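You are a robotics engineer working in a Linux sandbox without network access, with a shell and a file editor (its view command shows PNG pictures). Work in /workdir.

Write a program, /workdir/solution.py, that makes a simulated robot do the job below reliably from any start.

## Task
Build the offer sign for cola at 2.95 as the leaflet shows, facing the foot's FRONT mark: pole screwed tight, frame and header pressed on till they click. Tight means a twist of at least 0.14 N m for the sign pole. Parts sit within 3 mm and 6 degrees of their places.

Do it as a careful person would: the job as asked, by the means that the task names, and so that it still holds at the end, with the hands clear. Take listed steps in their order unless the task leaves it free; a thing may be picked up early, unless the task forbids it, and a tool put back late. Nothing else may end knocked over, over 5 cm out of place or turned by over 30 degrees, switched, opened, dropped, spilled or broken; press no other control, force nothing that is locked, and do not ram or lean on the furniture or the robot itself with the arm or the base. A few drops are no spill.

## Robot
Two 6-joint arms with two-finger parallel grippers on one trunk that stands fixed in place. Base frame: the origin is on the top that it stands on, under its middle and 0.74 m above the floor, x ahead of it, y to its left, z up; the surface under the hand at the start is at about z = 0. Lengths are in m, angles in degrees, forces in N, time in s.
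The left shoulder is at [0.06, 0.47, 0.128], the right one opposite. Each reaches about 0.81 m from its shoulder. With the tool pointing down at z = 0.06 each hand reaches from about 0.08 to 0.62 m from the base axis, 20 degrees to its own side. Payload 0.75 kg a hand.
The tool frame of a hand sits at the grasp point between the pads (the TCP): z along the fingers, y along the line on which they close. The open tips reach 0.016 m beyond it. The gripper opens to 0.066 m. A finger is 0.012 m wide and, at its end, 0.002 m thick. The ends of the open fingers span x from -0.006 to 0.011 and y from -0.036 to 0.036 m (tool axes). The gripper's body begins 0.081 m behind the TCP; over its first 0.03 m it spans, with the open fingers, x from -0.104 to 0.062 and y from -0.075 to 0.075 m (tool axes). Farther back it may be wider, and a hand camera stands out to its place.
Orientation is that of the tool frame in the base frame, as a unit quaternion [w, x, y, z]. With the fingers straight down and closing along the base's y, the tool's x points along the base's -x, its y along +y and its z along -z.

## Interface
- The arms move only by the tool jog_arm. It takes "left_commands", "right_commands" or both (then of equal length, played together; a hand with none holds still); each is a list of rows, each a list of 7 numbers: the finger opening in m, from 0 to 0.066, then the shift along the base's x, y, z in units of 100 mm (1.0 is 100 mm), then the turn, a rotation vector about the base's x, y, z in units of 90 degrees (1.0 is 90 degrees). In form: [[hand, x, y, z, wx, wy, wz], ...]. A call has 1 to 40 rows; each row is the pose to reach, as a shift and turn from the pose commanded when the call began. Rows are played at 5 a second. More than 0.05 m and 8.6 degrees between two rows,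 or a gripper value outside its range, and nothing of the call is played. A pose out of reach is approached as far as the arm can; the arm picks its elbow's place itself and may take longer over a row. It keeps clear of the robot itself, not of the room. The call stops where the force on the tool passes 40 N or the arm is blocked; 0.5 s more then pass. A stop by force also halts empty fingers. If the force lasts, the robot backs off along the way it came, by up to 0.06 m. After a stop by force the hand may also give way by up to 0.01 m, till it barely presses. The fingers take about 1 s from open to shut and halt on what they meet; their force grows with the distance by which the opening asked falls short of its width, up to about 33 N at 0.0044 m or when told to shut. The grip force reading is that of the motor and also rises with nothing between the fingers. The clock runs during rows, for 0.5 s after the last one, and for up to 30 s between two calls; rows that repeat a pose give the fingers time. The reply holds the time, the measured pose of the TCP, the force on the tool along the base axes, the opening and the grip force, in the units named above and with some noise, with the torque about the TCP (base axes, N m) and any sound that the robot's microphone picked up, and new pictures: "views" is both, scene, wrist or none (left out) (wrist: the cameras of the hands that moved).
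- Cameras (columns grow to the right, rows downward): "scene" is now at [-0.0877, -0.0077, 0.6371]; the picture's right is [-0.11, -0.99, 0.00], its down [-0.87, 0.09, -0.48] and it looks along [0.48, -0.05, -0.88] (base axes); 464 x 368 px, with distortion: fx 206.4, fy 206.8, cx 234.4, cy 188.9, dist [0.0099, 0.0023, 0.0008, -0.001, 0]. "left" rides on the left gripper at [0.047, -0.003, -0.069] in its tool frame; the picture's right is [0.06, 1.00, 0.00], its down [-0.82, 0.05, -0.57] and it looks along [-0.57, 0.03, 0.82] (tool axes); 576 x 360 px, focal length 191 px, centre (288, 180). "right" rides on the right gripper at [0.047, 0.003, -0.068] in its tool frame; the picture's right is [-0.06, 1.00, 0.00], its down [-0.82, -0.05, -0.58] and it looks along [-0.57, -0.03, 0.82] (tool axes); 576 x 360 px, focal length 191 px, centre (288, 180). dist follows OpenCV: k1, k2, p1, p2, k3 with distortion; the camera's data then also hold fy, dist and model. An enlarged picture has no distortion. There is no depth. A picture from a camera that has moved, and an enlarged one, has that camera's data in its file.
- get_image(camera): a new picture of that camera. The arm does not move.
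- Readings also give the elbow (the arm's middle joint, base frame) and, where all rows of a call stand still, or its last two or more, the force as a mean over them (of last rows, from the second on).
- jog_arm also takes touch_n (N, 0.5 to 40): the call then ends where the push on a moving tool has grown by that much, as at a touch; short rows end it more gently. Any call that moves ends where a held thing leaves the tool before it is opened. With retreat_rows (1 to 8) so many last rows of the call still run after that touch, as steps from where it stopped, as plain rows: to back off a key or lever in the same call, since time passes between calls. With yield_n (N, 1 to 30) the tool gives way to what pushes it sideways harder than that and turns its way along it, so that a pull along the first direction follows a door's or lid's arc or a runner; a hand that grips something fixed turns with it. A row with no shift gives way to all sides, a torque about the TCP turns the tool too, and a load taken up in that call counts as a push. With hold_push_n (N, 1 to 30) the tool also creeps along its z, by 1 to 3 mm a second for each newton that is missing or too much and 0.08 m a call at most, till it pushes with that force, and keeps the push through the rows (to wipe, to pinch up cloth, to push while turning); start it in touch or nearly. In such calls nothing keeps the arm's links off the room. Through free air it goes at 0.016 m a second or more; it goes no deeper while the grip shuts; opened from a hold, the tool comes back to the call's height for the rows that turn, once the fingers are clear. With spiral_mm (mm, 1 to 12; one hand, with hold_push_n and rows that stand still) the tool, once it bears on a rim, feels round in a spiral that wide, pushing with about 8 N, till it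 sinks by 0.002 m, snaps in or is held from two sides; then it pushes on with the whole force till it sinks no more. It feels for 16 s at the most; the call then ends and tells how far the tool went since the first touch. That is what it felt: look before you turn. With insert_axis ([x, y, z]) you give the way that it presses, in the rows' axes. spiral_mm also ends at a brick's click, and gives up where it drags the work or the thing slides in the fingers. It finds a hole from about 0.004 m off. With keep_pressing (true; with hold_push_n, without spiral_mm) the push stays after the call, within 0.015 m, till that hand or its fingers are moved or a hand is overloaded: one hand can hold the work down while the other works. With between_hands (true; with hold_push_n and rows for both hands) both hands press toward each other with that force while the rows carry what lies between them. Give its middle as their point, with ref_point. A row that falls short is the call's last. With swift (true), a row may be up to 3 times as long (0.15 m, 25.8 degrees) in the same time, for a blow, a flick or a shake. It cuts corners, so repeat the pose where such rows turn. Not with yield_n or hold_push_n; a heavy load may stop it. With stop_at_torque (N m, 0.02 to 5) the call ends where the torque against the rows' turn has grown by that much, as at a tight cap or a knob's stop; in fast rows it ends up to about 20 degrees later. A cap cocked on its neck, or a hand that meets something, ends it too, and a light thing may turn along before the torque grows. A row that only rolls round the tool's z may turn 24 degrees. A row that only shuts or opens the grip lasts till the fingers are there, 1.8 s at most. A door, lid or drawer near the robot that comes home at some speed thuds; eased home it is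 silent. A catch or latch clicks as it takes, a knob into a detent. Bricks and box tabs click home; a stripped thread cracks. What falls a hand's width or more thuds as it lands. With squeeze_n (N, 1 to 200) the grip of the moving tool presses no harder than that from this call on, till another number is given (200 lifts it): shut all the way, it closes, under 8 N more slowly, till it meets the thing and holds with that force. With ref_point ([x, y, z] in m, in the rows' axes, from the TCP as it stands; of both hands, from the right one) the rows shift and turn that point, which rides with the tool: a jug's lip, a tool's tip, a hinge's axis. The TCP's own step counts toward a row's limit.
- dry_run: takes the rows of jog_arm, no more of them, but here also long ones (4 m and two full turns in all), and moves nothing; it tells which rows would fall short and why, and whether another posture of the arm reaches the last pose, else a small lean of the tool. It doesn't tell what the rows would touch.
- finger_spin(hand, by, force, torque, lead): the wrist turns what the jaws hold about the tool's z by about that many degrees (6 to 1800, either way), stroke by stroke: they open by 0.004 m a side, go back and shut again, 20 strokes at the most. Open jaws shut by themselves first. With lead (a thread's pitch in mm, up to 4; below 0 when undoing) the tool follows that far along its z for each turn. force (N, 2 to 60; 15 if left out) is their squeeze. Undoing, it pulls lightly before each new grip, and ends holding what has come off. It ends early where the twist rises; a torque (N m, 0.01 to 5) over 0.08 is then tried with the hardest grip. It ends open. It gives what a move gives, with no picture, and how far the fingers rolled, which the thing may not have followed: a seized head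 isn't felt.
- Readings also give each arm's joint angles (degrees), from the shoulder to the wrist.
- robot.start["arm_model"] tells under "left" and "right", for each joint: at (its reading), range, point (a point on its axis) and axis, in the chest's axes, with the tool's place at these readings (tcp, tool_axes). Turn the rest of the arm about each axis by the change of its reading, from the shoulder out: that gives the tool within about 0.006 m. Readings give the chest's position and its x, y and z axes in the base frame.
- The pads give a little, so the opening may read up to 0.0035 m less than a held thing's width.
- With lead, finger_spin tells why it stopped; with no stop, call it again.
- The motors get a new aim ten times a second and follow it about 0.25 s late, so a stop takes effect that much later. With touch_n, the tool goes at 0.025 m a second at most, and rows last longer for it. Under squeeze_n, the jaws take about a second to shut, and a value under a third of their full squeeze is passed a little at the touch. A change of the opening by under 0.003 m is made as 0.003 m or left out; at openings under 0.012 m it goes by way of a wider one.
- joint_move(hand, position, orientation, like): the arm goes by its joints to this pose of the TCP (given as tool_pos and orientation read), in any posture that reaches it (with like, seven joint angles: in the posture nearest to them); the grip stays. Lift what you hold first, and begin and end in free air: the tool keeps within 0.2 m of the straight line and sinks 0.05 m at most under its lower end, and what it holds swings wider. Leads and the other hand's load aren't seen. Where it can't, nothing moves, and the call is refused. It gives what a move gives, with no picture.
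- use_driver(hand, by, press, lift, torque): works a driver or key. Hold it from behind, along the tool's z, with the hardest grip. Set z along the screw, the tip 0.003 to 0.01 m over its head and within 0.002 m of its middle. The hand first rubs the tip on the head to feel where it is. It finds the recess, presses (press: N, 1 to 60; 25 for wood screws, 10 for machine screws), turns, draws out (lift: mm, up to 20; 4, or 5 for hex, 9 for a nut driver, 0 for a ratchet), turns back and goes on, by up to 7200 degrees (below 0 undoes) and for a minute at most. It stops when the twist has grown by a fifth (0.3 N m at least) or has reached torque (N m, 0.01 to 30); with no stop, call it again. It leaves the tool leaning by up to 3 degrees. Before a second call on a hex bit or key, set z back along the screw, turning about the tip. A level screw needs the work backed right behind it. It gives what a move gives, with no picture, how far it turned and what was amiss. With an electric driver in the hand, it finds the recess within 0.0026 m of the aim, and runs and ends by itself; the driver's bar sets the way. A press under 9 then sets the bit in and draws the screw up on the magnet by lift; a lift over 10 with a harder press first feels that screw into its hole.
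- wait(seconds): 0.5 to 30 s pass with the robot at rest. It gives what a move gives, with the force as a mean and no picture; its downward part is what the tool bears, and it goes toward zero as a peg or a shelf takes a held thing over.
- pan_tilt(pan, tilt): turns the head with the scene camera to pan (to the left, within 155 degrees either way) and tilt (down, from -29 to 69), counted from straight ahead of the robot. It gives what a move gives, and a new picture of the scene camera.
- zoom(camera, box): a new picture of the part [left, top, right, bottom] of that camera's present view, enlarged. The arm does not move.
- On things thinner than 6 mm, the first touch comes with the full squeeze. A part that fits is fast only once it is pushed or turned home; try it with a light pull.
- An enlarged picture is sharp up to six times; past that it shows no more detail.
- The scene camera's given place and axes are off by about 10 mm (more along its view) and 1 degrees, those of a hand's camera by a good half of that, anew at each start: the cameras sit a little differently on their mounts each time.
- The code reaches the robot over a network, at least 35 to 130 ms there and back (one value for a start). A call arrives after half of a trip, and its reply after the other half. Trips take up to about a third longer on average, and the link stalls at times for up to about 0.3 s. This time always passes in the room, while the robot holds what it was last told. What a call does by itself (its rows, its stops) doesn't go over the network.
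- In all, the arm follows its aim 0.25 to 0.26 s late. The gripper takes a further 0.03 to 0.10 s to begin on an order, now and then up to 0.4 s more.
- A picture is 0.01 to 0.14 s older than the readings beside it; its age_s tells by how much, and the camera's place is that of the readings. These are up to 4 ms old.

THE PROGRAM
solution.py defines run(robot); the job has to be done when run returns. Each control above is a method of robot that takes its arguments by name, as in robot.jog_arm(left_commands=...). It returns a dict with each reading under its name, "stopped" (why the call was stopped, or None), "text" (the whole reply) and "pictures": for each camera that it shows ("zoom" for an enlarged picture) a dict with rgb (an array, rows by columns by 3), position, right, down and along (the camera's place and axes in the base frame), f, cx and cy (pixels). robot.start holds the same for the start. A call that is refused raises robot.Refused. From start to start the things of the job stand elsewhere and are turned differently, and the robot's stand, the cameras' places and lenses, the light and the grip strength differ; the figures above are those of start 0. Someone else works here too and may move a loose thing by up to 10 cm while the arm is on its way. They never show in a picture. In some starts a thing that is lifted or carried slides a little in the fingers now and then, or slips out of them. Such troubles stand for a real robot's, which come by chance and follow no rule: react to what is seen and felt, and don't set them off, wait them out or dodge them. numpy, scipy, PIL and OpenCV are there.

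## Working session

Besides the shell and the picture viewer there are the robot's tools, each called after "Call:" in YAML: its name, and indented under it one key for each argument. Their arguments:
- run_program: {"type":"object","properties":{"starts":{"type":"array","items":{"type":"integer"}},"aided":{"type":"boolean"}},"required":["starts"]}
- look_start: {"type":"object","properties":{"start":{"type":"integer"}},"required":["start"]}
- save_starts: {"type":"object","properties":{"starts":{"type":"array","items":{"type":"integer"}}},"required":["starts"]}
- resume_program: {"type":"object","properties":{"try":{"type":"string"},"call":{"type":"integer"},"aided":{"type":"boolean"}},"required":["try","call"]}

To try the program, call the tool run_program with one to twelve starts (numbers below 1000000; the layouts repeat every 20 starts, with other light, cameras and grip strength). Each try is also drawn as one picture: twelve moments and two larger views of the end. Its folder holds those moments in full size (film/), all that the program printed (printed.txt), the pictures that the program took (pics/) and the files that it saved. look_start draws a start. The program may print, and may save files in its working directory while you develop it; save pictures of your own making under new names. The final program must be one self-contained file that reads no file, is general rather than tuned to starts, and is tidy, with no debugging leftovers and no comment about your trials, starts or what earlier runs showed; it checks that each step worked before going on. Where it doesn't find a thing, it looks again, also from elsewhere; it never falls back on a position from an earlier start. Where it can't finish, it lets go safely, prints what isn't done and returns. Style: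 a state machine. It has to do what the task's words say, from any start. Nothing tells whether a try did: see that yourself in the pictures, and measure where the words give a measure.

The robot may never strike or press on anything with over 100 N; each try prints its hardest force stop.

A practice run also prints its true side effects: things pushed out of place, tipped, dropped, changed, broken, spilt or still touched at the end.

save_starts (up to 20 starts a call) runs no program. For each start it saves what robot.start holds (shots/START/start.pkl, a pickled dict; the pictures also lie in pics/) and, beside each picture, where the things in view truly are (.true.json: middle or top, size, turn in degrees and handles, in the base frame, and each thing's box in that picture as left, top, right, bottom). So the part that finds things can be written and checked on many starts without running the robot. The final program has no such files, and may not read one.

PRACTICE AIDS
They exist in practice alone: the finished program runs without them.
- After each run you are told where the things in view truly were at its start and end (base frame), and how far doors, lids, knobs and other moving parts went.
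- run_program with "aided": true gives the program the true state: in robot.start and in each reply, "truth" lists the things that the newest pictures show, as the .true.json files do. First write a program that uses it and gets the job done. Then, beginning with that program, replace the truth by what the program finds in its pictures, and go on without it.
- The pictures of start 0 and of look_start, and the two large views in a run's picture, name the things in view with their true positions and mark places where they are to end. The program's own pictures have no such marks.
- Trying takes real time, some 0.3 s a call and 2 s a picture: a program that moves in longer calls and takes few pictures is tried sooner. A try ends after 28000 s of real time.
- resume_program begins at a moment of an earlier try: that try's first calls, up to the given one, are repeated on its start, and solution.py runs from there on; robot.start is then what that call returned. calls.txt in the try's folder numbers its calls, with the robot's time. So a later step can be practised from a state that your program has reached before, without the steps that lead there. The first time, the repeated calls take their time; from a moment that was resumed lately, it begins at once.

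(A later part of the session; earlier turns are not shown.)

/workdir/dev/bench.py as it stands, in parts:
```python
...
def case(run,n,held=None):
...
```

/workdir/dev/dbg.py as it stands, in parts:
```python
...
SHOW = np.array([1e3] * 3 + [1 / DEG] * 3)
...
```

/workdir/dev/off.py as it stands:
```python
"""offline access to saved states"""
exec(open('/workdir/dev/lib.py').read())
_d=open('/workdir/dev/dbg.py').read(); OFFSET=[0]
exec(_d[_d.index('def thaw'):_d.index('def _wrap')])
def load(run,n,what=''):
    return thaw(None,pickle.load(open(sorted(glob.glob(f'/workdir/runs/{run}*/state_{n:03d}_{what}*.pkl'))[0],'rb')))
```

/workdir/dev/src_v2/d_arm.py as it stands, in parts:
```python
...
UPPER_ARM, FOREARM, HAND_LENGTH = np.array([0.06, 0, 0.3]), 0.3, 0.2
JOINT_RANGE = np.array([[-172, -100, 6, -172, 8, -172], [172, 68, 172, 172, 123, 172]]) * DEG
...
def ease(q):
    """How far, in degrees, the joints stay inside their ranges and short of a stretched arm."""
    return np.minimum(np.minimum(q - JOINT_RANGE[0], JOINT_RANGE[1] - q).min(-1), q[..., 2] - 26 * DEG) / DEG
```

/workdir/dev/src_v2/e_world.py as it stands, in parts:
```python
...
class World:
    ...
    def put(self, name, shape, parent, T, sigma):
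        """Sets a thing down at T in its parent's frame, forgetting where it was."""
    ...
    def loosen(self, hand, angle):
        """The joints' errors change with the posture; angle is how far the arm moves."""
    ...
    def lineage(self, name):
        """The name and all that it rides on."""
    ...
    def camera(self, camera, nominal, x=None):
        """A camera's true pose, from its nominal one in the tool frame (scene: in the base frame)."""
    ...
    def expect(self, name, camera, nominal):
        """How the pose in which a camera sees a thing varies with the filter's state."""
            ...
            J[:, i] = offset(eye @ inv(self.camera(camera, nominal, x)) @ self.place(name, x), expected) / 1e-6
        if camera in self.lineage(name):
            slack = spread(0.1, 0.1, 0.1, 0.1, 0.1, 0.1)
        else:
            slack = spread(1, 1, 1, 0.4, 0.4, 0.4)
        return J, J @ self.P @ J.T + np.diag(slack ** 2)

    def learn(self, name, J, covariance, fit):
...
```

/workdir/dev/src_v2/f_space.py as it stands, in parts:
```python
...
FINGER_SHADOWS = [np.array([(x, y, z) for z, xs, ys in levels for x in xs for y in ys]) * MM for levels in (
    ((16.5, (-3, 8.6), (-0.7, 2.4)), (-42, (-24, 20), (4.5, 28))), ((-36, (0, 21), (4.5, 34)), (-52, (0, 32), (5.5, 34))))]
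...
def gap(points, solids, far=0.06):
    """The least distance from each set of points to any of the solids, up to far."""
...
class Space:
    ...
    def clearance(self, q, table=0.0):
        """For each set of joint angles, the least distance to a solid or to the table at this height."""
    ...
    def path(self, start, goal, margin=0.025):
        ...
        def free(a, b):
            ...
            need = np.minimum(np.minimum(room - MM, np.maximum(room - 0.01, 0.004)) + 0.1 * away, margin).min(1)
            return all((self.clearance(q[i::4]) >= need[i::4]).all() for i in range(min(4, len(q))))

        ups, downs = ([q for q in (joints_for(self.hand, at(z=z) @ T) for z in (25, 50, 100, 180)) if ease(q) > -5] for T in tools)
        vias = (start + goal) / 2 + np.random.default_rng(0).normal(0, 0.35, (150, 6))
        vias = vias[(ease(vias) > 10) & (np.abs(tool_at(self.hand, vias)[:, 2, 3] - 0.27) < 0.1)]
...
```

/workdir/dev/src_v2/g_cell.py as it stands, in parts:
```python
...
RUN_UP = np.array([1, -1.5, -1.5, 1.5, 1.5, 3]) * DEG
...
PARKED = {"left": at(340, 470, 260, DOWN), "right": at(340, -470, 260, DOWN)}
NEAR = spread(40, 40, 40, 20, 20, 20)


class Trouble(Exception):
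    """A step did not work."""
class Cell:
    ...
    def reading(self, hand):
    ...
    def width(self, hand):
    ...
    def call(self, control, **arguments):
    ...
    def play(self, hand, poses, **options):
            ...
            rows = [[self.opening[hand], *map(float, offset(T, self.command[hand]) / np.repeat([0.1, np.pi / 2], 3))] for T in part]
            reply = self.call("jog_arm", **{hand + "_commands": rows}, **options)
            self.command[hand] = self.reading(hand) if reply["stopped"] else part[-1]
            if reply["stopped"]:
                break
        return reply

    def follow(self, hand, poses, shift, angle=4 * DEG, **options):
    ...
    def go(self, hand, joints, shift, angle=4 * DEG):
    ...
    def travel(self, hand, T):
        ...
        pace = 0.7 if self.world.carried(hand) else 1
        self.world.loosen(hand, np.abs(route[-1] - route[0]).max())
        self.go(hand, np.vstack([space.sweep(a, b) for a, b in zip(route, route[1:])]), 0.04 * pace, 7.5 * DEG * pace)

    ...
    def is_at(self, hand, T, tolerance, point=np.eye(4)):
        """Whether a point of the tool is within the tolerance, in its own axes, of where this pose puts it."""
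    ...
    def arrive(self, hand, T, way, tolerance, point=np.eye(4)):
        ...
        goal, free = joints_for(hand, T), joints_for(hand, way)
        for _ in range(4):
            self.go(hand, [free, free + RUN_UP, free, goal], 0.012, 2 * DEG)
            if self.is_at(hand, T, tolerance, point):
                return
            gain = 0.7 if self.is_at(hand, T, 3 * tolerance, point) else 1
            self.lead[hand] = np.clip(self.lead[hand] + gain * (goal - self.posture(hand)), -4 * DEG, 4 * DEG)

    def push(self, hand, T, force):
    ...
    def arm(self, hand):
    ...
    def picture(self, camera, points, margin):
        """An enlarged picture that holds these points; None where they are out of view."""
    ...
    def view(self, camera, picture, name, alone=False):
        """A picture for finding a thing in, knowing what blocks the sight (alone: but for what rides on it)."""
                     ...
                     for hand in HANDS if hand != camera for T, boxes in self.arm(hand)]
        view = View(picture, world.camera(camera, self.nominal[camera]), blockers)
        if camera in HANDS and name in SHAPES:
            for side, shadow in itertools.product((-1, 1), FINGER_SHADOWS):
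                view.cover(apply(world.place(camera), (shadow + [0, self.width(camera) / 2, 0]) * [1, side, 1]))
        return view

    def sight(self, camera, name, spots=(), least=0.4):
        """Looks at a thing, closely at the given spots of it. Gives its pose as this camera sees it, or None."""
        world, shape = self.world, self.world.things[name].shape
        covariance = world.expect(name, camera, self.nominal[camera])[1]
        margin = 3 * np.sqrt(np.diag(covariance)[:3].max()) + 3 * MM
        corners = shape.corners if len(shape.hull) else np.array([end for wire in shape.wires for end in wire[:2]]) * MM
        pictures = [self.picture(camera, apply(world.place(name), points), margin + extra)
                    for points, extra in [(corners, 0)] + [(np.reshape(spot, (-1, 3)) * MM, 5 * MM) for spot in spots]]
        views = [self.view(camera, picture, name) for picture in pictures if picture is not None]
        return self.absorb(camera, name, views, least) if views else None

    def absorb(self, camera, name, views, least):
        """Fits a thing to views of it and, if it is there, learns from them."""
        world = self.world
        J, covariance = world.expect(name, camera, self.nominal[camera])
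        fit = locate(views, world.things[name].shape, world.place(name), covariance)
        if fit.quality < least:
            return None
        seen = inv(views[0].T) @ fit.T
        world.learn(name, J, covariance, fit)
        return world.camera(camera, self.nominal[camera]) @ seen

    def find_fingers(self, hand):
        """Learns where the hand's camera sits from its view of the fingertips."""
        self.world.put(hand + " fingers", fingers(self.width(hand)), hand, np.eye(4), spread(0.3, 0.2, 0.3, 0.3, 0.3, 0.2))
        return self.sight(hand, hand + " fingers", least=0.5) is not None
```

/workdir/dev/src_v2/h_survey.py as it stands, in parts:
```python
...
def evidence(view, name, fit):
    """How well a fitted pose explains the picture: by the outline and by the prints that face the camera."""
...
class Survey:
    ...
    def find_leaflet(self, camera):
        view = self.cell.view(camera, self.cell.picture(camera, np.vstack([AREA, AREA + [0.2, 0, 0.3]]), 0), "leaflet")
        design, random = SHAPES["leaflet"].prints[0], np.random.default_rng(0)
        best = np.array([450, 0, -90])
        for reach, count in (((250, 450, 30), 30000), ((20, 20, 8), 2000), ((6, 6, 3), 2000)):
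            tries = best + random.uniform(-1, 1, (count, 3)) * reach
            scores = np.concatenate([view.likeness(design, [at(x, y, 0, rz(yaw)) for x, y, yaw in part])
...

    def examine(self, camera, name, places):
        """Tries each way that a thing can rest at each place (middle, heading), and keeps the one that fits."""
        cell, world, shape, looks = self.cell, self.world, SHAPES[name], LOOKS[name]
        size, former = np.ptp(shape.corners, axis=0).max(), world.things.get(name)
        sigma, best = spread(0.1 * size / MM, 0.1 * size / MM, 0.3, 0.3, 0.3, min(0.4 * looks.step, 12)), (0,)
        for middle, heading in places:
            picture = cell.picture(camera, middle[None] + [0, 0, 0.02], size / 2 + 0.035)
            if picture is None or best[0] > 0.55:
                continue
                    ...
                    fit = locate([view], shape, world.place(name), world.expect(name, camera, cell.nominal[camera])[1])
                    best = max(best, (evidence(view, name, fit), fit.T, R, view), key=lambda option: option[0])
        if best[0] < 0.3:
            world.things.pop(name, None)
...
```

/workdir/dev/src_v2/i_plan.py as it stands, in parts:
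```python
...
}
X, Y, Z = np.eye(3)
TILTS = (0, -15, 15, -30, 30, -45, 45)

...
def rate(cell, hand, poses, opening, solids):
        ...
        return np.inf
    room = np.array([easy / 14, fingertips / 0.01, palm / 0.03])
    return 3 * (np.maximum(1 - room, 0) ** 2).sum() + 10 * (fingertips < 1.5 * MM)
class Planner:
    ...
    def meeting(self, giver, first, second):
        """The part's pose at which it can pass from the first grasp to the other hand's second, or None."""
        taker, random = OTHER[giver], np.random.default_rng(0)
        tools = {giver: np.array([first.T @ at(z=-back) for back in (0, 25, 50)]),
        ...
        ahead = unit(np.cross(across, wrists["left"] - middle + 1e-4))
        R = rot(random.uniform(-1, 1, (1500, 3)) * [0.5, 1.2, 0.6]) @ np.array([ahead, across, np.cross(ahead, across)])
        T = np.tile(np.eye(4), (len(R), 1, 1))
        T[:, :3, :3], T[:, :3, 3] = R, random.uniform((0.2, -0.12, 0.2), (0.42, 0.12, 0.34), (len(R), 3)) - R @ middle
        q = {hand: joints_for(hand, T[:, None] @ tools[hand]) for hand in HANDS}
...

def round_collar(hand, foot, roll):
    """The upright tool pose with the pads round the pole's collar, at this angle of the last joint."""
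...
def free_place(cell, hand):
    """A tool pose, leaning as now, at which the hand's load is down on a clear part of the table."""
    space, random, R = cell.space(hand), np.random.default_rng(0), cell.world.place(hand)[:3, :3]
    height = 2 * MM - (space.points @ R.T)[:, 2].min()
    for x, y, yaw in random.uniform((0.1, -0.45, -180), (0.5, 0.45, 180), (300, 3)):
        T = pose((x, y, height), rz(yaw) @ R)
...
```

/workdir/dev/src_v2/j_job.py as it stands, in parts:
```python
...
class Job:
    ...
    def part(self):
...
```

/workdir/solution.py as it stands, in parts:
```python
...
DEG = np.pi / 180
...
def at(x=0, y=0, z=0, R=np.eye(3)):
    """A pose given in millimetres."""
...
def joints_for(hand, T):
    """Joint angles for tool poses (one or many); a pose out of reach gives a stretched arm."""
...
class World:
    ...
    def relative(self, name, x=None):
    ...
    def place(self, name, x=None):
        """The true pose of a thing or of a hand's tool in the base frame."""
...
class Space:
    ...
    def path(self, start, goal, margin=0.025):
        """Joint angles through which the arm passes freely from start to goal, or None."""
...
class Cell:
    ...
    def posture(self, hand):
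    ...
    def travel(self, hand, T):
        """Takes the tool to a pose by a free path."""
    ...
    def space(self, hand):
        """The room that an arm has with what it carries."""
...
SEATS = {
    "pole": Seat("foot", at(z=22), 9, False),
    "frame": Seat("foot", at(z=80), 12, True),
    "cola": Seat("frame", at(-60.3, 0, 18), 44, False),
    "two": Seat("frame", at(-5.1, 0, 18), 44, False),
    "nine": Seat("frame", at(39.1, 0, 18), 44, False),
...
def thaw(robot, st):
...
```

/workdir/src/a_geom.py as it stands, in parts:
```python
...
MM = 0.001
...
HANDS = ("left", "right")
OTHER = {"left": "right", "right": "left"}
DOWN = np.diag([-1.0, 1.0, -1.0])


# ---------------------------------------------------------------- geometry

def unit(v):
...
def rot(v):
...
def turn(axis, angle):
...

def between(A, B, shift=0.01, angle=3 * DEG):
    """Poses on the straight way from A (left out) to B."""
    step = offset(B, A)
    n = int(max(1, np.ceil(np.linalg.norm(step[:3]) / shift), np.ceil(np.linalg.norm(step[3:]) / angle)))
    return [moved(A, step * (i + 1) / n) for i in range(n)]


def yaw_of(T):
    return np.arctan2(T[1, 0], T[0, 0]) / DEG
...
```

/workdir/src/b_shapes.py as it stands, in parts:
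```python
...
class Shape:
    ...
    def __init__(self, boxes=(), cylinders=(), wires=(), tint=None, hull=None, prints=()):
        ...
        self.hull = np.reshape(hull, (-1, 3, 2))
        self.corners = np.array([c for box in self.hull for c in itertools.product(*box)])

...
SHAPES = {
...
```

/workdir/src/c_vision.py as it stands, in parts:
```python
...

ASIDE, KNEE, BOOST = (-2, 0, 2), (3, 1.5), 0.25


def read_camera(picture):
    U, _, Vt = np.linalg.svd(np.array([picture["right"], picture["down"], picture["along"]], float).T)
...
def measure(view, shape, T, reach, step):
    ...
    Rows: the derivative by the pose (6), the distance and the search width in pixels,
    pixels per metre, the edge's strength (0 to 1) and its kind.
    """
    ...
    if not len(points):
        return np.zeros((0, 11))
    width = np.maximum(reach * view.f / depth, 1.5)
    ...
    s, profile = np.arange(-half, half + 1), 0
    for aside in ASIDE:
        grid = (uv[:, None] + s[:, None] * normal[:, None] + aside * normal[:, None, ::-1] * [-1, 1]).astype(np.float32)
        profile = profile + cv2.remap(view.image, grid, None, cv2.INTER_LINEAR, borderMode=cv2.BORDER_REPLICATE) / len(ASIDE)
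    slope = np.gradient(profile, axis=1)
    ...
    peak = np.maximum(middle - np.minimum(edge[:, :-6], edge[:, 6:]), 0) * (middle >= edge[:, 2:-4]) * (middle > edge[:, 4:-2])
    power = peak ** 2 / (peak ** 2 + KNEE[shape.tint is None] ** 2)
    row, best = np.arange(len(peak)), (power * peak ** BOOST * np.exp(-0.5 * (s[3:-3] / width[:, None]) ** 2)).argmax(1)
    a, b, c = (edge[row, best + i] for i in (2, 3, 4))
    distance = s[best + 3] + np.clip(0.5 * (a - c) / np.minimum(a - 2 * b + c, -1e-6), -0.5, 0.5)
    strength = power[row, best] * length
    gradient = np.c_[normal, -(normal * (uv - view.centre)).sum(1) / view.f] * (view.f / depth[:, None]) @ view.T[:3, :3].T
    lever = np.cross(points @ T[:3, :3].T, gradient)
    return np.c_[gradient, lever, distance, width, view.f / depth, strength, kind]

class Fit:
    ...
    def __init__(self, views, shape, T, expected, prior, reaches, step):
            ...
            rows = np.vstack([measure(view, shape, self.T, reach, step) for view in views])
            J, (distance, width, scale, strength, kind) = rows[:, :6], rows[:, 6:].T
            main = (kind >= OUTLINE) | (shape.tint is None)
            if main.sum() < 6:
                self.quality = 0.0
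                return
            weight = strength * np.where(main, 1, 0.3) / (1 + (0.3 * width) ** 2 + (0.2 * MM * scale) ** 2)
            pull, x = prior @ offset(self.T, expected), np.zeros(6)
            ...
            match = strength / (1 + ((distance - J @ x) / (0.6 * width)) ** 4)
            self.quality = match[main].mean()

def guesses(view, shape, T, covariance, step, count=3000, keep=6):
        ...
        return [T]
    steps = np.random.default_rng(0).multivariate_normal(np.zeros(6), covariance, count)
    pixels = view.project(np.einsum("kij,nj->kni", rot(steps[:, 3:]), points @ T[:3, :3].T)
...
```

```bash
cd /workdir && cat > /tmp/b3.py <<'E'
exec(open('/workdir/dev/bench.py').read())
for a in sys.argv[1:]: exec(a)
rng=np.random.default_rng(0)
for n in (7,11,13,15,19,30,31,33,36,38,45,116,143,144,146,149,153,160,235,236,239,240,242,245,252,277,282,283,285,288,296,303,308,322,323,326,327,329,332,363,370):
    V,name,E,cov,T,tool=case('021',n)
    fit=locate(V,SH[name],E,cov); neg=[]
    for k in range(6):
        a=rng.uniform(0,6.3); d=np.r_[.04*np.cos(a),.04*np.sin(a),0,0,0,0]
        neg.append(locate(V,SH[name],moved(E,d),cov+np.diag(spread(2,2,1,.5,.5,1)**2)).quality)
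    print(n,name,'%.2f'%fit.quality,'neg %.2f'%max(neg),(offset(fit.T,T)*SHOW).round(1))
E
export OMP_NUM_THREADS=1 OPENBLAS_NUM_THREADS=1; python3 /tmp/b3.py; cat dev/t_survey.py
```

```text
7 foot 0.93 neg 0.93 [ 0. -0. -0.  0.  0.  0.]
11 holder 0.61 neg 0.61 [-0.  0.  0.  0.  0.  0.]
13 frame 0.80 neg 0.80 [ 0.  0. -0.  0.  0.  0.]
15 header 0.84 neg 0.84 [ 0.  0. -0.  0.  0. -0.]
19 pole 0.47 neg 0.47 [ 0.1  0.1 -0.3  0.   0.1  0. ]
30 pole 0.41 neg 0.42 [ 0.5  1.1  6.9 -1.2  1.   1.5]
31 pole 0.27 neg 0.04 [ 0.4  0.3  0.8 -0.  -0.3  0.6]
33 pole 0.31 neg 0.12 [ 0.7  0.1  0.4  0.  -0.6  0.1]
36 pole 0.33 neg 0.11 [ 0.3  0.5  0.8  0.1 -0.2  0. ]
38 pole 0.34 neg 0.11 [ 0.2  0.3  0.6  0.  -0.2 -0.5]
45 foot 0.95 neg 0.67 [-0.  0. -0. -0.  0. -0.]
116 pole 0.51 neg 0.27 [-0.2 -0.1  0.3  0.  -0.3 -0. ]
143 pole 0.41 neg 0.41 [-2.3 -0.7  3.8 -0.5  0.1 -0.4]
144 pole 0.36 neg 0.19 [-2.1 -0.5  3.  -0.5  0.5 -0.1]
146 pole 0.39 neg 0.13 [-0.5 -0.2  1.1  0.   0.   0. ]
149 pole 0.39 neg 0.13 [-0.2 -0.1  0.5  0.1 -0.  -0. ]
153 pole 0.38 neg 0.23 [-0.2 -0.1  0.4  0.   0.  -0.1]
160 foot 0.90 neg 0.55 [ 0. -0. -0.  0. -0.  0.]
235 foot 0.95 neg 0.23 [-0. -0. -0.  0. -0.  0.]
236 pole 0.46 neg 0.09 [-0.  -0.  -0.1 -0.2  0.1  0. ]
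239 frame 0.75 neg 0.75 [ 0.  -0.1 -0.   0.  -0.   0. ]
240 frame 0.73 neg 0.65 [ 0.  -0.   0.1  0.  -0.   0. ]
242 frame 0.70 neg 0.65 [ 0. -0.  0.  0. -0.  0.]
245 frame 0.68 neg 0.64 [-0.  0.  0. -0. -0. -0.]
252 foot 0.87 neg 0.71 [ 0.  0.  0. -0. -0.  0.]
277 frame 0.59 neg 0.50 [ 0.   0.   0.1  0.  -0.   0. ]
282 holder 0.65 neg 0.66 [ 0.  0. -0. -0. -0. -0.]
283 cola 0.50 neg 0.10 [ 0.2  1.5 -1.  -0.3  0.7  0.6]
285 cola 0.53 neg 0.34 [-0.2  1.6 -0.6  0.2  0.4  1.5]
288 cola 0.56 neg 0.53 [ 0.8  0.9 -0.5 -0.1  0.1  0.2]
296 frame 0.65 neg 0.29 [ 0.  -0.   0.1 -0.  -0.   0. ]
303 frame 0.75 neg 0.07 [ 0.  -0.1  0.1 -0.   0.   0. ]
308 frame 0.78 neg 0.25 [ 0. -0. -0. -0.  0.  0.]
322 frame 0.66 neg 0.26 [ 0. -0.  0.  0. -0.  0.]
323 cola 0.52 neg 0.50 [-0.1  0.2 -0.1 -0.   0.   0. ]
326 holder 0.68 neg 0.40 [-0.  0. -0.  0. -0.  0.]
327 two 0.55 neg 0.29 [ 0.1  0.2 -0.3  0.  -0.   0.1]
329 two 0.55 neg 0.34 [ 0.3  0.3 -0.3  0.1 -0.1  0.1]
332 two 0.53 neg 0.40 [ 0.3  0.3 -0.4 -0.2  0.1  0.2]
363 frame 0.84 neg 0.75 [-0.   0.   0.1  0.   0.   0. ]
370 frame 0.79 neg 0.67 [ 0.1  0.1  0.1  0.1 -0.3 -0. ]
exec(open('/workdir/dev/sv.py').read())
class Fake:
    def __init__(s,i):
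        s.d=SV[i]; st=pickle.load(open(f'/workdir/shots/{i}/start.pkl','rb')); s.start={**st,**s.d['readings'],'pictures':st['pictures']}; s.n=0
    def zoom(s,camera,box):
        s.n+=1
        L=s.start['pictures']['scene']; f=L['f']*464/(box[2]-box[0]); cx=(L['cx']-box[0])*f/L['f']; cy=(L['cy']-box[1])*f/L['f']
        U,V=np.meshgrid(np.arange(464)+.5,np.arange(368)+.5); x,y=(U-cx)/f,(V-cy)/f
        out=np.zeros((368,464,3),np.uint8)
        for p in sorted((s.d[k] for k in('raw','area','far','foot','pole','frame','header','holder') if k in s.d),key=lambda p:p['f']):
            if p['f']>1.6*f: continue
            uv=np.float32(np.dstack([x*p['f']+p['cx']-.5,y*p['f']+p['cy']-.5])); ok=(uv>=0).all(2)&(uv[...,0]<463)&(uv[...,1]<367)
            if ok.mean()>.6 or p is s.d['raw']: out[ok]=cv2.remap(p['rgb'],uv,None,cv2.INTER_CUBIC,borderMode=cv2.BORDER_REPLICATE)[ok]
        return dict(pictures=dict(zoom={**L,'rgb':out,'f':f,'cx':cx,'cy':cy}))
    def pan_tilt(s,**k): raise Trouble('pan')
_ev=evidence; EV=[]
def evidence(view,name,fit):
    e=_ev(view,name,fit); EV.append((e,fit.quality,fit.T)); return e
if __name__=='__main__':
  for i in map(int,sys.argv[1:]):
    c=Cell(Fake(i)); s=Survey(c); t0=time.time(); print('== start',i)
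    for n in('leaflet','foot','holder','frame','header','tiles','pole'):
        EV.clear(); t1=time.time()
        try: s.find(n)
        except Trouble as e: print('  ',n,'FAILED',[round(e[0],2) for e in EV]); continue
        if n=='tiles': print('   tiles',[(k,*(c.world.relative(k)[:2,3]*1e3).round().astype(int).tolist()) for k in('cola','two','nine','five')]); continue
        if n=='leaflet':
            t=tr(i,n); T=pose([*t['centre'][:2],0],rz(t['yaw']))@at(0,-96.5) if t else np.eye(4)
        else: T=tp(i,n)
        E=c.world.place(n); e=offset(E,T)*SHOW
        if n=='pole': e[3:]=np.cross(T[:3,2],E[:3,2])/DEG; e[3]+=0 if T[:3,2]@E[:3,2]>0 else 180
        other=[x[0] for x in EV if (np.abs(offset(x[2],E)[3:]).max()>20*DEG if n!='pole' else x[2][:3,2]@E[:3,2]<.9)]
        print('  ',n,e.round(0),'best %.2f q %.2f next %.2f'%(*max([x[:2] for x in EV],default=(0,0)),max(other,default=0)),'n',len(EV),'%.1fs'%(time.time()-t1))
    pickle.dump((c.world.x,c.world.P,{k:(t.parent,t.reference,t.index) for k,t in c.world.things.items()}),open(f'/workdir/dev/found_{i}.pkl','wb'))
def restored(i):
    c=Cell(Fake(i)); x,P,th=pickle.load(open(f'/workdir/dev/found_{i}.pkl','rb')); w=c.world; w.x,w.P=x,P
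    for k,(p,r,ix) in th.items(): w.things[k]=Thing(SHAPES[k],p,r,ix); w.slots[k]=ix
    return c
```

```bash
cd /workdir && cat > /tmp/b4.py <<'E'
exec(open('/workdir/dev/bench.py').read())
import scipy.linalg
for a in sys.argv[1:]: exec(a)
rng=np.random.default_rng(0)
def scores(V,shape,T):
    step = 2 * MM if np.ptp(shape.corners, axis=0).max() > 0.1 else MM
    rows=np.vstack([measure(v,shape,T,.5*MM,step) for v in V]); length=np.concatenate([v.outline(shape,T,step)[4] for v in V])
    if len(rows)<6: return np.zeros(4)
    J,(d,w,sc,st,kind)=rows[:,:6],rows[:,6:].T
    m=st/length/(1+(d/(.6*w))**4); main=(kind>=OUTLINE)|(shape.tint is None); W=length*np.where(main,1,.3)/(1+(.2*MM*sc)**2)
    I=J.T@(J*W[:,None]); P=np.diag(spread(2,2,2,2,2,2)**-2); lev=(J@np.linalg.inv(I+P)*J).sum(1)*W
    Im=J.T@(J*(W*m)[:,None]); 
    return np.array([(m*length)[main].sum()/length[main].sum(),(m*W).sum()/W.sum(),(m*lev).sum()/lev.sum(),scipy.linalg.eigh(Im[:3,:3]+P[:3,:3],I[:3,:3]+P[:3,:3])[0][0]])
for n in (7,11,13,15,19,30,31,36,45,116,143,146,153,160,236,239,240,242,245,252,277,282,283,285,288,296,303,308,322,323,326,327,329,332,363,370):
    V,name,E,cov,T,tool=case('021',n)
    fit=locate(V,SH[name],E,cov); neg=[np.zeros(4)]
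    for k in range(8):
        a=k*np.pi/4; d=np.r_[T[:3,:3]@[.03*np.cos(a),.03*np.sin(a),0],0,0,0]
        f=locate(V,SH[name],moved(E,d),np.diag(spread(3,3,1,.5,.5,1)**2))
        if np.linalg.norm(offset(f.T,fit.T)[:3])>.008: neg.append(scores(V,SH[name],f.T))
    print(n,name,scores(V,SH[name],fit.T).round(2),'neg',np.max(neg,0).round(2))
E
export OMP_NUM_THREADS=1 OPENBLAS_NUM_THREADS=1; python3 /tmp/b4.py
```

```text
7 foot [0.98 0.92 0.93 0.84] neg [0.54 0.49 0.39 0.14]
11 holder [0.68 0.63 0.64 0.38] neg [0.5  0.47 0.48 0.15]
13 frame [0.94 0.78 0.79 0.74] neg [0.58 0.45 0.32 0.1 ]
15 header [0.95 0.9  0.84 0.79] neg [0.7  0.67 0.41 0.11]
19 pole [0.62 0.62 0.62 0.6 ] neg [0.12 0.12 0.13 0.1 ]
30 pole [0.57 0.57 0.57 0.46] neg [0.22 0.23 0.24 0.08]
31 pole [0.49 0.48 0.52 0.43] neg [0.22 0.23 0.21 0.09]
36 pole [0.57 0.56 0.6  0.52] neg [0.26 0.26 0.21 0.12]
45 foot [0.98 0.95 0.94 0.89] neg [0.54 0.54 0.44 0.05]
116 pole [0.65 0.65 0.62 0.58] neg [0.36 0.36 0.34 0.22]
143 pole [0.52 0.52 0.53 0.37] neg [0.28 0.28 0.25 0.07]
146 pole [0.52 0.51 0.52 0.37] neg [0.27 0.28 0.25 0.05]
153 pole [0.52 0.51 0.53 0.37] neg [0.27 0.27 0.25 0.15]
160 foot [0.99 0.87 0.78 0.69] neg [0.66 0.55 0.61 0.14]
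236 pole [0.74 0.74 0.72 0.67] neg [0.29 0.26 0.28 0.15]
239 frame [0.85 0.69 0.54 0.18] neg [0.49 0.44 0.3  0.03]
240 frame [0.83 0.69 0.53 0.17] neg [0.74 0.61 0.38 0.06]
242 frame [0.83 0.69 0.52 0.12] neg [0.8  0.68 0.48 0.15]
245 frame [0.87 0.73 0.52 0.06] neg [0.82 0.7  0.55 0.27]
252 foot [0.87 0.87 0.89 0.7 ] neg [0.71 0.72 0.59 0.09]
277 frame [0.7  0.59 0.45 0.11] neg [0.63 0.51 0.4  0.12]
282 holder [0.68 0.68 0.59 0.17] neg [0.3  0.3  0.28 0.02]
283 cola [0.72 0.7  0.75 0.72] neg [0.68 0.67 0.47 0.1 ]
285 cola [0.79 0.78 0.8  0.7 ] neg [0.71 0.71 0.6  0.29]
288 cola [0.87 0.86 0.89 0.84] neg [0.61 0.62 0.53 0.29]
296 frame [0.8  0.68 0.57 0.34] neg [0.38 0.29 0.22 0.06]
303 frame [0.92 0.72 0.69 0.45] neg [0.41 0.3  0.23 0.09]
308 frame [0.93 0.72 0.7  0.48] neg [0.41 0.34 0.23 0.09]
322 frame [0.85 0.73 0.65 0.54] neg [0.4  0.4  0.23 0.05]
323 cola [0.8  0.79 0.78 0.67] neg [0.61 0.61 0.46 0.26]
326 holder [0.75 0.68 0.7  0.6 ] neg [0.45 0.44 0.33 0.07]
327 two [0.92 0.92 0.93 0.91] neg [0.61 0.62 0.62 0.4 ]
329 two [0.94 0.94 0.94 0.92] neg [0.57 0.58 0.62 0.34]
332 two [0.91 0.91 0.93 0.88] neg [0.6  0.61 0.65 0.37]
363 frame [0.86 0.71 0.47 0.12] neg [0.17 0.18 0.15 0.1 ]
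370 frame [0.85 0.62 0.41 0.11] neg [0.84 0.62 0.43 0.16]
```

```bash
cd /workdir && ls runs/021_start13 | grep -v "^fit_\|^state_"; cat > /tmp/r1.py <<'E'
import re,pickle,glob
src=open('/workdir/runs/021_start13/solution.py').read()
exec(src)
j=thaw(None,pickle.load(open(glob.glob('/workdir/runs/021_start13/state_336_mount*')[0],'rb'))); c=j.cell; w=j.world
hand='right'; seat=SEATS['two']
T=w.place('frame')@j.step.T@at(z=seat.entry+40)@inv(w.relative('two'))
sp=c.space(hand); r=sp.path(c.posture(hand),joints_for(hand,T)); print(r/DEG); print(w.x[w.zero[hand]]/DEG,c.lead[hand]/DEG)
c.play=lambda hand,poses,**k:(print(*[(i+1,(joints_for(hand,P)/DEG).round(0),(P[:3,3]*1e3).round()) for i,P in enumerate(poses)],sep='\n'),dict(stopped=None))[1]
c.travel(hand,T)
E
python3 /tmp/r1.py
```

```text
calls.txt
film
film.png
pics
printed.txt
solution.pyTraceback (most recent call last):
  File "/tmp/r1.py", line 7, in <module>
    sp=c.space(hand); r=sp.path(c.posture(hand),joints_for(hand,T)); print(r/DEG); print(w.x[w.zero[hand]]/DEG,c.lead[hand]/DEG)
                                                                           ~^~~~
TypeError: unsupported operand type(s) for /: 'list' and 'float'
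```

```bash
cd /workdir && sed -i 's#print(r/DEG)#print(np.array(r)/DEG)#' /tmp/r1.py && python3 /tmp/r1.py; grep -n "dry_run" -r dev/*.py | head; grep -h -i "would\|fall short" runs/0[01]*/printed.txt | cut -c1-400 | head
```

```text
[[ 38.4 -23.6 135.5   6.4  54.2 -22.4]
 [ 23.6 -25.3 136.6  19.7  65.1   6.3]
 [ 57.7 -24.9  88.7   6.7  90.3  -8.3]
 [ 74.1 -51.4  87.7  13.3  87.8 -32.9]
 [ 76.6 -31.2  58.  -10.8  82.5 -55.4]
 [ 49.6  -7.3  59.2  -3.8  74.8 -38.3]
 [ 66.6   3.9  52.3  23.1  71.1 -36.4]
 [ 62.7  29.4  44.1  12.4  97.1 -50.2]]
[-0.4 -0.6 -0.2  0.1  1.  -4.5] [ 0.8  0.5  0.8 -1.1 -1.9  1. ]
(1, array([ 39., -23., 136.,   5.,  51., -16.]), array([ 256., -290.,  114.]))
(2, array([ 38., -23., 137.,   7.,  53., -13.]), array([ 255., -295.,  113.]))
(3, array([ 36., -23., 137.,   8.,  54., -11.]), array([ 254., -299.,  113.]))
(4, array([ 35., -23., 137.,   9.,  55.,  -8.]), array([ 252., -303.,  113.]))
(5, array([ 33., -23., 137.,  11.,  56.,  -5.]), array([ 251., -307.,  113.]))
(6, array([ 32., -23., 137.,  12.,  57.,  -2.]), array([ 249., -311.,  113.]))
(7, array([ 30., -24., 137.,  14.,  58.,   1.]), array([ 248., -314.,  113.]))
(8, array([ 29., -24., 137.,  15.,  59.,   4.]), array([ 246., -317.,  114.]))
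(9, array([ 27., -24., 137.,  16.,  60.,   7.]), array([ 244., -320.,  115.]))
(10, array([ 26., -24., 138.,  18.,  61.,  10.]), array([ 243., -322.,  115.]))
(11, array([ 26., -24., 136.,  18.,  63.,  11.]), array([ 243., -320.,  122.]))
(12, array([ 28., -24., 133.,  17.,  65.,  10.]), array([ 248., -308.,  140.]))
(13, array([ 31., -24., 129.,  16.,  67.,   9.]), array([ 251., -295.,  159.]))
(14, array([ 34., -24., 125.,  15.,  69.,   8.]), array([ 252., -283.,  179.]))
(15, array([ 37., -24., 121.,  14.,  71.,   7.]), array([ 252., -271.,  200.]))
(16, array([ 39., -24., 117.,  13.,  73.,   6.]), array([ 250., -259.,  221.]))
(17, array([ 42., -24., 113.,  12.,  75.,   4.]), array([ 246., -247.,  243.]))
(18, array([ 45., -24., 109.,  11.,  77.,   3.]), array([ 240., -237.,  266.]))
(19, array([ 48., -24., 105.,  10.,  79.,   2.]), array([ 233., -227.,  289.]))
(20, array([ 51., -24., 100.,   8.,  82.,   1.]), array([ 224., -219.,  313.]))
(21, array([ 54., -24.,  96.,   7.,  84.,  -1.]), array([ 214., -212.,  337.]))
(22, array([ 58., -24.,  92.,   6.,  86.,  -2.]), array([ 202., -207.,  362.]))
(23, array([ 60., -25.,  90.,   6.,  87.,  -4.]), array([ 188., -208.,  381.]))
(24, array([ 61., -28.,  90.,   7.,  87.,  -7.]), array([ 173., -213.,  395.]))
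(25, array([ 63., -31.,  89.,   7.,  87.,  -9.]), array([ 158., -220.,  409.]))
(26, array([ 65., -33.,  89.,   8.,  86., -12.]), array([ 144., -228.,  422.]))
(27, array([ 66., -36.,  89.,   9.,  86., -14.]), array([ 129., -237.,  435.]))
(28, array([ 68., -39.,  89.,   9.,  86., -16.]), array([ 115., -247.,  448.]))
(29, array([ 70., -41.,  89.,  10.,  86., -19.]), array([ 102., -259.,  459.]))
(30, array([ 71., -44.,  89.,  11.,  85., -21.]), array([  88., -272.,  470.]))
(31, array([ 73., -47.,  89.,  11.,  85., -24.]), array([  76., -286.,  481.]))
(32, array([ 75., -49.,  89.,  12.,  85., -26.]), array([  64., -301.,  490.]))
(33, array([-104.,  -48.,   86., -152.,  158.,   -2.]), array([  67., -302.,  505.]))
(34, array([ 76., -46.,  82.,   7.,  84., -32.]), array([  80., -293.,  523.]))
(35, array([ 76., -43.,  78.,   3.,  83., -35.]), array([  93., -285.,  540.]))
(36, array([ 77., -40.,  74.,   0.,  82., -39.]), array([ 106., -277.,  558.]))
(37, array([ 77., -37.,  70.,  -3.,  81., -42.]), array([ 118., -270.,  575.]))
(38, array([ 77., -35.,  66.,  -7.,  81., -45.]), array([ 130., -262.,  593.]))
(39, array([ 78., -32.,  61., -10.,  80., -48.]), array([ 142., -256.,  609.]))
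(40, array([ 77., -29.,  59., -12.,  79., -49.]), array([ 155., -244.,  616.]))
(41, array([ 73., -26.,  59., -11.,  78., -47.]), array([ 172., -224.,  605.]))
(42, array([ 70., -24.,  59., -10.,  77., -45.]), array([ 190., -207.,  593.]))
(43, array([ 67., -21.,  59.,  -9.,  77., -43.]), array([ 210., -191.,  581.]))
(44, array([ 65., -18.,  60.,  -9.,  76., -41.]), array([ 231., -179.,  568.]))
(45, array([ 62., -16.,  60.,  -8.,  75., -40.]), array([ 252., -168.,  554.]))
(46, array([ 59., -13.,  60.,  -7.,  74., -38.]), array([ 275., -159.,  540.]))
(47, array([ 56., -11.,  60.,  -6.,  73., -36.]), array([ 297., -153.,  525.]))
(48, array([ 54.,  -9.,  60.,  -6.,  73., -35.]), array([ 320., -148.,  510.]))
(49, array([ 51.,  -6.,  60.,  -5.,  72., -33.]), array([ 343., -146.,  494.]))
(50, array([ 53.,  -5.,  59.,  -2.,  71., -33.]), array([ 333., -125.,  489.]))
(51, array([ 55.,  -4.,  59.,   1.,  71., -32.]), array([ 317., -103.,  486.]))
(52, array([ 57.,  -2.,  58.,   4.,  71., -32.]), array([299., -82., 483.]))
(53, array([ 59.,  -1.,  57.,   7.,  70., -32.]), array([281., -61., 480.]))
(54, array([ 61.,   0.,  56.,  11.,  70., -32.]), array([261., -42., 478.]))
(55, array([ 63.,   2.,  55.,  14.,  69., -31.]), array([239., -24., 476.]))
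(56, array([ 65.,   3.,  55.,  17.,  69., -31.]), array([217.,  -8., 474.]))
(57, array([ 67.,   4.,  54.,  20.,  68., -31.]), array([194.,   8., 473.]))
(58, array([ 68.,   6.,  53.,  21.,  70., -32.]), array([187.,  18., 459.]))
(59, array([ 67.,   9.,  52.,  20.,  72., -33.]), array([196.,  24., 434.]))
(60, array([ 67.,  12.,  51.,  19.,  75., -35.]), array([205.,  29., 408.]))
(61, array([ 66.,  14.,  50.,  18.,  78., -36.]), array([214.,  32., 382.]))
(62, array([ 66.,  17.,  49.,  17.,  81., -38.]), array([223.,  34., 355.]))
(63, array([ 65.,  20.,  48.,  16.,  84., -39.]), array([231.,  34., 329.]))
(64, array([ 65.,  23.,  48.,  14.,  87., -41.]), array([239.,  33., 302.]))
(65, array([ 65.,  26.,  47.,  13.,  90., -42.]), array([247.,  30., 276.]))
(66, array([ 64.,  29.,  46.,  12.,  93., -44.]), array([255.,  25., 250.]))
(67, array([ 64.,  31.,  45.,  11.,  94., -45.]), array([258.,  22., 237.]))
```

```bash
cd /workdir && python3 - <<'E'
def sub(f,*pairs):
    s=open(f).read()
    for a,b in pairs:
        assert s.count(a)==1,(f,a,s.count(a)); s=s.replace(a,b)
    open(f,'w').write(s)
sub('src/c_vision.py',
('ASIDE, KNEE, BOOST = (-2, 0, 2), (3, 1.5), 0.25\n\n\n',''),
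('for aside in ASIDE:','for aside in (-2, 0, 2):'),('/ len(ASIDE)','/ 3'),
('KNEE[shape.tint is None] ** 2)','(1.5 if shape.tint is None else 3) ** 2)'),('peak ** BOOST','peak ** 0.25'),
('    strength = power[row, best] * length\n',''),
("pixels per metre, the edge's strength (0 to 1) and its kind.","pixels per metre, the edge's strength (0 to 1), its foreshortening and its kind."),
('np.zeros((0, 11))','np.zeros((0, 12))'),('view.f / depth, strength, kind]','view.f / depth, power[row, best], length, kind]'),
('(distance, width, scale, strength, kind)','(distance, width, scale, strength, length, kind)'),
('if main.sum() < 6:','if length[main].sum() < 6:'),
('weight = strength * np.where(main, 1, 0.3) / (1 + (0.3 * width) ** 2 + (0.2 * MM * scale) ** 2)',
 'weight = strength * length * np.where(main, 0.5, 0.15) / (1 + (0.3 * width) ** 2 + (0.2 * MM * scale) ** 2)'),
('self.quality = match[main].mean()','self.quality = np.average(match[main], weights=length[main])'),
('np.random.default_rng(0).multivariate','RANDOM.multivariate'))
sub('src/a_geom.py',('DOWN = np.diag([-1.0, 1.0, -1.0])\n','DOWN = np.diag([-1.0, 1.0, -1.0])\nX, Y, Z = np.eye(3)\nRANDOM = np.random.default_rng(0)\n'),
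('''def between(A, B, shift=0.01, angle=3 * DEG):
    """Poses on the straight way from A (left out) to B."""
    step = offset(B, A)
    n = int(max(1, np.ceil(np.linalg.norm(step[:3]) / shift), np.ceil(np.linalg.norm(step[3:]) / angle)))
    return [moved(A, step * (i + 1) / n) for i in range(n)]


''',''))
sub('src/d_arm.py',('''    """How far, in degrees, the joints stay inside their ranges and short of a stretched arm."""
    return np.minimum(np.minimum(q - JOINT_RANGE[0], JOINT_RANGE[1] - q).min(-1), q[..., 2] - 26 * DEG) / DEG''',
'''    """How far, in degrees, the joints stay inside their ranges, short of a stretched arm and of a wrist over the shoulder."""
    radius = (turn(1, q[..., 1]) @ UPPER_ARM)[..., 0] + FOREARM * np.sin(q[..., 1] + q[..., 2])
    limits = np.minimum(q - JOINT_RANGE[0], JOINT_RANGE[1] - q).min(-1)
    return np.min([limits, q[..., 2] - 26 * DEG, (radius - 0.07) / FOREARM], axis=0) / DEG'''))
sub('src/e_world.py',('''        if camera in self.lineage(name):
            slack = spread(0.1, 0.1, 0.1, 0.1, 0.1, 0.1)
        else:
            slack = spread(1, 1, 1, 0.4, 0.4, 0.4)
        return J, J @ self.P @ J.T + np.diag(slack ** 2)''','''        slack = spread(0.15, 0.15, 0.15, 0.1, 0.1, 0.1) * (1 if camera in HANDS else 4)
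        return J, J @ self.P @ J.T + np.diag(slack ** 2)'''))
sub('src/f_space.py',('np.random.default_rng(0).normal','RANDOM.normal'),
('            return all((self.clearance','            return ease(q).min() > -5 and all((self.clearance'))
sub('src/g_cell.py',
('''            reply = self.call("jog_arm", **{hand + "_commands": rows}, **options)
            self.command[hand] = self.reading(hand) if reply["stopped"] else part[-1]
            if reply["stopped"]:
                break
        return reply
''','''            before = self.world.joints[hand]
            reply = self.call("jog_arm", **{hand + "_commands": rows}, **options)
            self.world.loosen(hand, np.abs(self.world.joints[hand] - before).max() + 2 * DEG)
            self.command[hand] = self.reading(hand) if reply["stopped"] else part[-1]
            if "out of reach" in reply["text"] and not reply["stopped"]:
                self.command_anew(hand)
                raise Trouble(f"the {hand} arm fell short")
            if reply["stopped"]:
                break
        return reply

    def command_anew(self, hand):
        """After a row that fell short, the commanded pose is unknown: this sets it to a known one."""
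        T = at(z=10) @ self.reading(hand)
        x, y, z, w = map(float, Rotation.from_matrix(T[:3, :3]).as_quat())
        self.call("joint_move", hand=hand, position=T[:3, 3].tolist(), orientation=[w, x, y, z], like=self.readings[hand + "_joint angles"])
        self.command[hand] = T
'''),
('        self.world.loosen(hand, np.abs(route[-1] - route[0]).max())\n',''),
('''        for _ in range(4):
            self.go(hand, [free, free + RUN_UP, free, goal], 0.012, 2 * DEG)
            if self.is_at(hand, T, tolerance, point):
                return
            gain = 0.7 if self.is_at(hand, T, 3 * tolerance, point) else 1
            self.lead[hand] = np.clip(self.lead[hand] + gain * (goal - self.posture(hand)), -4 * DEG, 4 * DEG)
''','''        for attempt in range(4):
            self.go(hand, [free, free + RUN_UP, free, goal], 0.012, 2 * DEG)
            if self.is_at(hand, T, tolerance, point):
                return
            gain = 0.6 if attempt or self.is_at(hand, T, 3 * tolerance, point) else 1
            self.lead[hand] = np.clip(self.lead[hand] + gain * (goal - self.posture(hand)), -4 * DEG, 4 * DEG)
'''))
s=open('src/g_cell.py').read()
a=s.index('        view = View(picture, world.camera(')
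s=s[:a]+'''        view = View(picture, world.camera(camera, self.nominal[camera]), blockers)
        if camera in HANDS and name in SHAPES:
            for side, shadow in itertools.product((-1, 1), FINGER_SHADOWS):
                if camera in world.lineage(name):
                    blockers.append((Convex((shadow + [0, self.grasp[camera].width / 2 + MM, 0]) * [1, side, 1]), world.place(camera)))
                else:
                    view.cover(apply(world.place(camera), (shadow + [0, self.width(camera) / 2, 0]) * [1, side, 1]))
        return view

    def sight(self, camera, names, detail=None):
        """Looks at things in a picture of them all, and in one of some points of detail. Gives those that it finds."""
        world = self.world
        doubt = max(np.diag(world.expect(name, camera, self.nominal[camera])[1])[:3].max() for name in names)
        corners = np.vstack([apply(world.place(name), world.things[name].shape.corners) for name in names])
        pictures = [self.picture(camera, points, 3 * np.sqrt(doubt) + 4 * MM) for points in (corners, detail) if points is not None]
        pictures = [picture for picture in pictures if picture is not None]
        return [name for name in names if pictures and
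                self.absorb(camera, name, [self.view(camera, picture, name) for picture in pictures], LEAST_QUALITY.get(name, 0.5))]

    def absorb(self, camera, name, views, least):
        """Fits a thing to views of it and, if it is there, learns from them."""
        world = self.world
        J, covariance = world.expect(name, camera, self.nominal[camera])
        fit = locate(views, world.things[name].shape, world.place(name), covariance)
        if fit.quality >= least:
            world.learn(name, J, covariance, fit)
        return fit.quality >= least

    def find_fingers(self, hand):
        """Learns where the hand's camera sits from its view of the fingertips."""
        self.world.put(hand + " fingers", fingers(self.width(hand)), hand, np.eye(4), spread(0.3, 0.2, 0.3, 0.3, 0.3, 0.2))
        return bool(self.sight(hand, [hand + " fingers"]))
'''
s=s.replace('NEAR = spread(40, 40, 40, 20, 20, 20)\n','NEAR = spread(40, 40, 40, 20, 20, 20)\nLEAST_QUALITY = {"foot": 0.65, "holder": 0.45, "pole": 0.35}\n')
open('src/g_cell.py','w').write(s)
sub('src/b_shapes.py',('''        self.corners = np.array([c for box in self.hull for c in itertools.product(*box)])''',
'''        self.corners = np.array([c for box in self.hull for c in itertools.product(*box)] + [np.array(wire[1]) * MM for wire in wires]
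                                + [np.array(wire[0]) * MM for wire in wires])'''))
sub('src/h_survey.py',('design, random = SHAPES["leaflet"].prints[0], np.random.default_rng(0)','design = SHAPES["leaflet"].prints[0]'),('random.uniform','RANDOM.uniform'),
('''    def examine(self, camera, name, places):
        """Tries each way that a thing can rest at each place (middle, heading), and keeps the one that fits."""''',
'''    def examine(self, camera, name, places):
        """Tries each way that a thing can rest at each place (middle, heading), and keeps the one that fits.

        The way round in which it was last seen counts for a little more.
        """'''),
('''best[0] > 0.55:''','''best[0] > 0.8:'''),
('''                    best = max(best, (evidence(view, name, fit), fit.T, R, view), key=lambda option: option[0])
        if best[0] < 0.3:''','''                    as_before = former is not None and np.linalg.norm(offset(fit.T, former.reference)[3:]) < 30 * DEG
                    best = max(best, (evidence(view, name, fit) + 0.08 * as_before, fit.T, R, view), key=lambda option: option[0])
        if best[0] < LEAST_QUALITY.get(name, 0.5) + 0.05:'''))
sub('src/i_plan.py',('X, Y, Z = np.eye(3)\n',''),('taker, random = OTHER[giver], np.random.default_rng(0)','taker = OTHER[giver]'),
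('rot(random.uniform','rot(RANDOM.uniform'),('R, random.uniform','R, RANDOM.uniform'),
('space, random, R = cell.space(hand), np.random.default_rng(0), cell','space, R = cell.space(hand), cell'),('in random.uniform','in RANDOM.uniform'),
('''    room = np.array([easy / 14, fingertips / 0.01, palm / 0.03])''','''    room = np.array([easy / 14, q[:, 2].min() / (90 * DEG), fingertips / 0.01, palm / 0.03])'''),
('def round_collar(','''def lookout(cell, hand, target):
    """A pose from which a hand looks at a point as nearly as it can along the other hand's closing line, or None."""
    across, space = cell.world.place(OTHER[hand])[:3, 1], cell.space(hand)
    T = np.array([pose(target, rz(heading) @ ry(90 + dip) @ rz(roll)) @ at(z=-back)
                  for heading in range(0, 360, 10) for dip in (20, 35, 50) for roll in (0, 180) for back in (130, 180)])
    q, sights = joints_for(hand, T), apply(T, [[0.047, 0, -0.069]]) - target
    for i in np.argsort(np.maximum(30 - ease(q), 0) / 100 - np.abs(unit(sights[:, 0]) @ across)):
        line = target + np.linspace(0.45, 1, 10)[:, None] * sights[i]
        if ease(q[i]) > 12 and space.clearance(q[i])[0] > 0.045 and gap(line, space.solids) > 0.02:
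            return T[i]
    return None


def round_collar('''))
E
sed -n 1,40p src/j_job.py >/dev/null
```

```text
(no output)
```

```bash
cd /workdir && grep -n "def lookout" -A 13 src/i_plan.py && grep -n "def sight" -A 12 src/g_cell.py && grep -n "def command_anew" src/g_cell.py && grep -n "RANDOM" src/*.py | wc -l && python3 dev/mk.py final
```

```text
169:def lookout(cell, hand, target):
170-    """A pose from which a hand looks at a point as nearly as it can along the other hand's closing line, or None."""
171-    across, space = cell.world.place(OTHER[hand])[:3, 1], cell.space(hand)
172-    T = np.array([pose(target, rz(heading) @ ry(90 + dip) @ rz(roll)) @ at(z=-back)
173-                  for heading in range(0, 360, 10) for dip in (20, 35, 50) for roll in (0, 180) for back in (130, 180)])
174-    q, sights = joints_for(hand, T), apply(T, [[0.047, 0, -0.069]]) - target
175-    for i in np.argsort(np.maximum(30 - ease(q), 0) / 100 - np.abs(unit(sights[:, 0]) @ across)):
176-        line = target + np.linspace(0.45, 1, 10)[:, None] * sights[i]
177-        if ease(q[i]) > 12 and space.clearance(q[i])[0] > 0.045 and gap(line, space.solids) > 0.02:
178-            return T[i]
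179-    return None
180-
181-
182-def round_collar(hand, foot, roll):
214:    def sight(self, camera, names, detail=None):
215-        """Looks at things in a picture of them all, and in one of some points of detail. Gives those that it finds."""
216-        world = self.world
217-        doubt = max(np.diag(world.expect(name, camera, self.nominal[camera])[1])[:3].max() for name in names)
218-        corners = np.vstack([apply(world.place(name), world.things[name].shape.corners) for name in names])
219-        pictures = [self.picture(camera, points, 3 * np.sqrt(doubt) + 4 * MM) for points in (corners, detail) if points is not None]
220-        pictures = [picture for picture in pictures if picture is not None]
221-        return [name for name in names if pictures and
222-                self.absorb(camera, name, [self.view(camera, picture, name) for picture in pictures], LEAST_QUALITY.get(name, 0.5))]
223-
224-    def absorb(self, camera, name, views, least):
225-        """Fits a thing to views of it and, if it is there, learns from them."""
226-        world = self.world
70:    def command_anew(self, hand):
7
```

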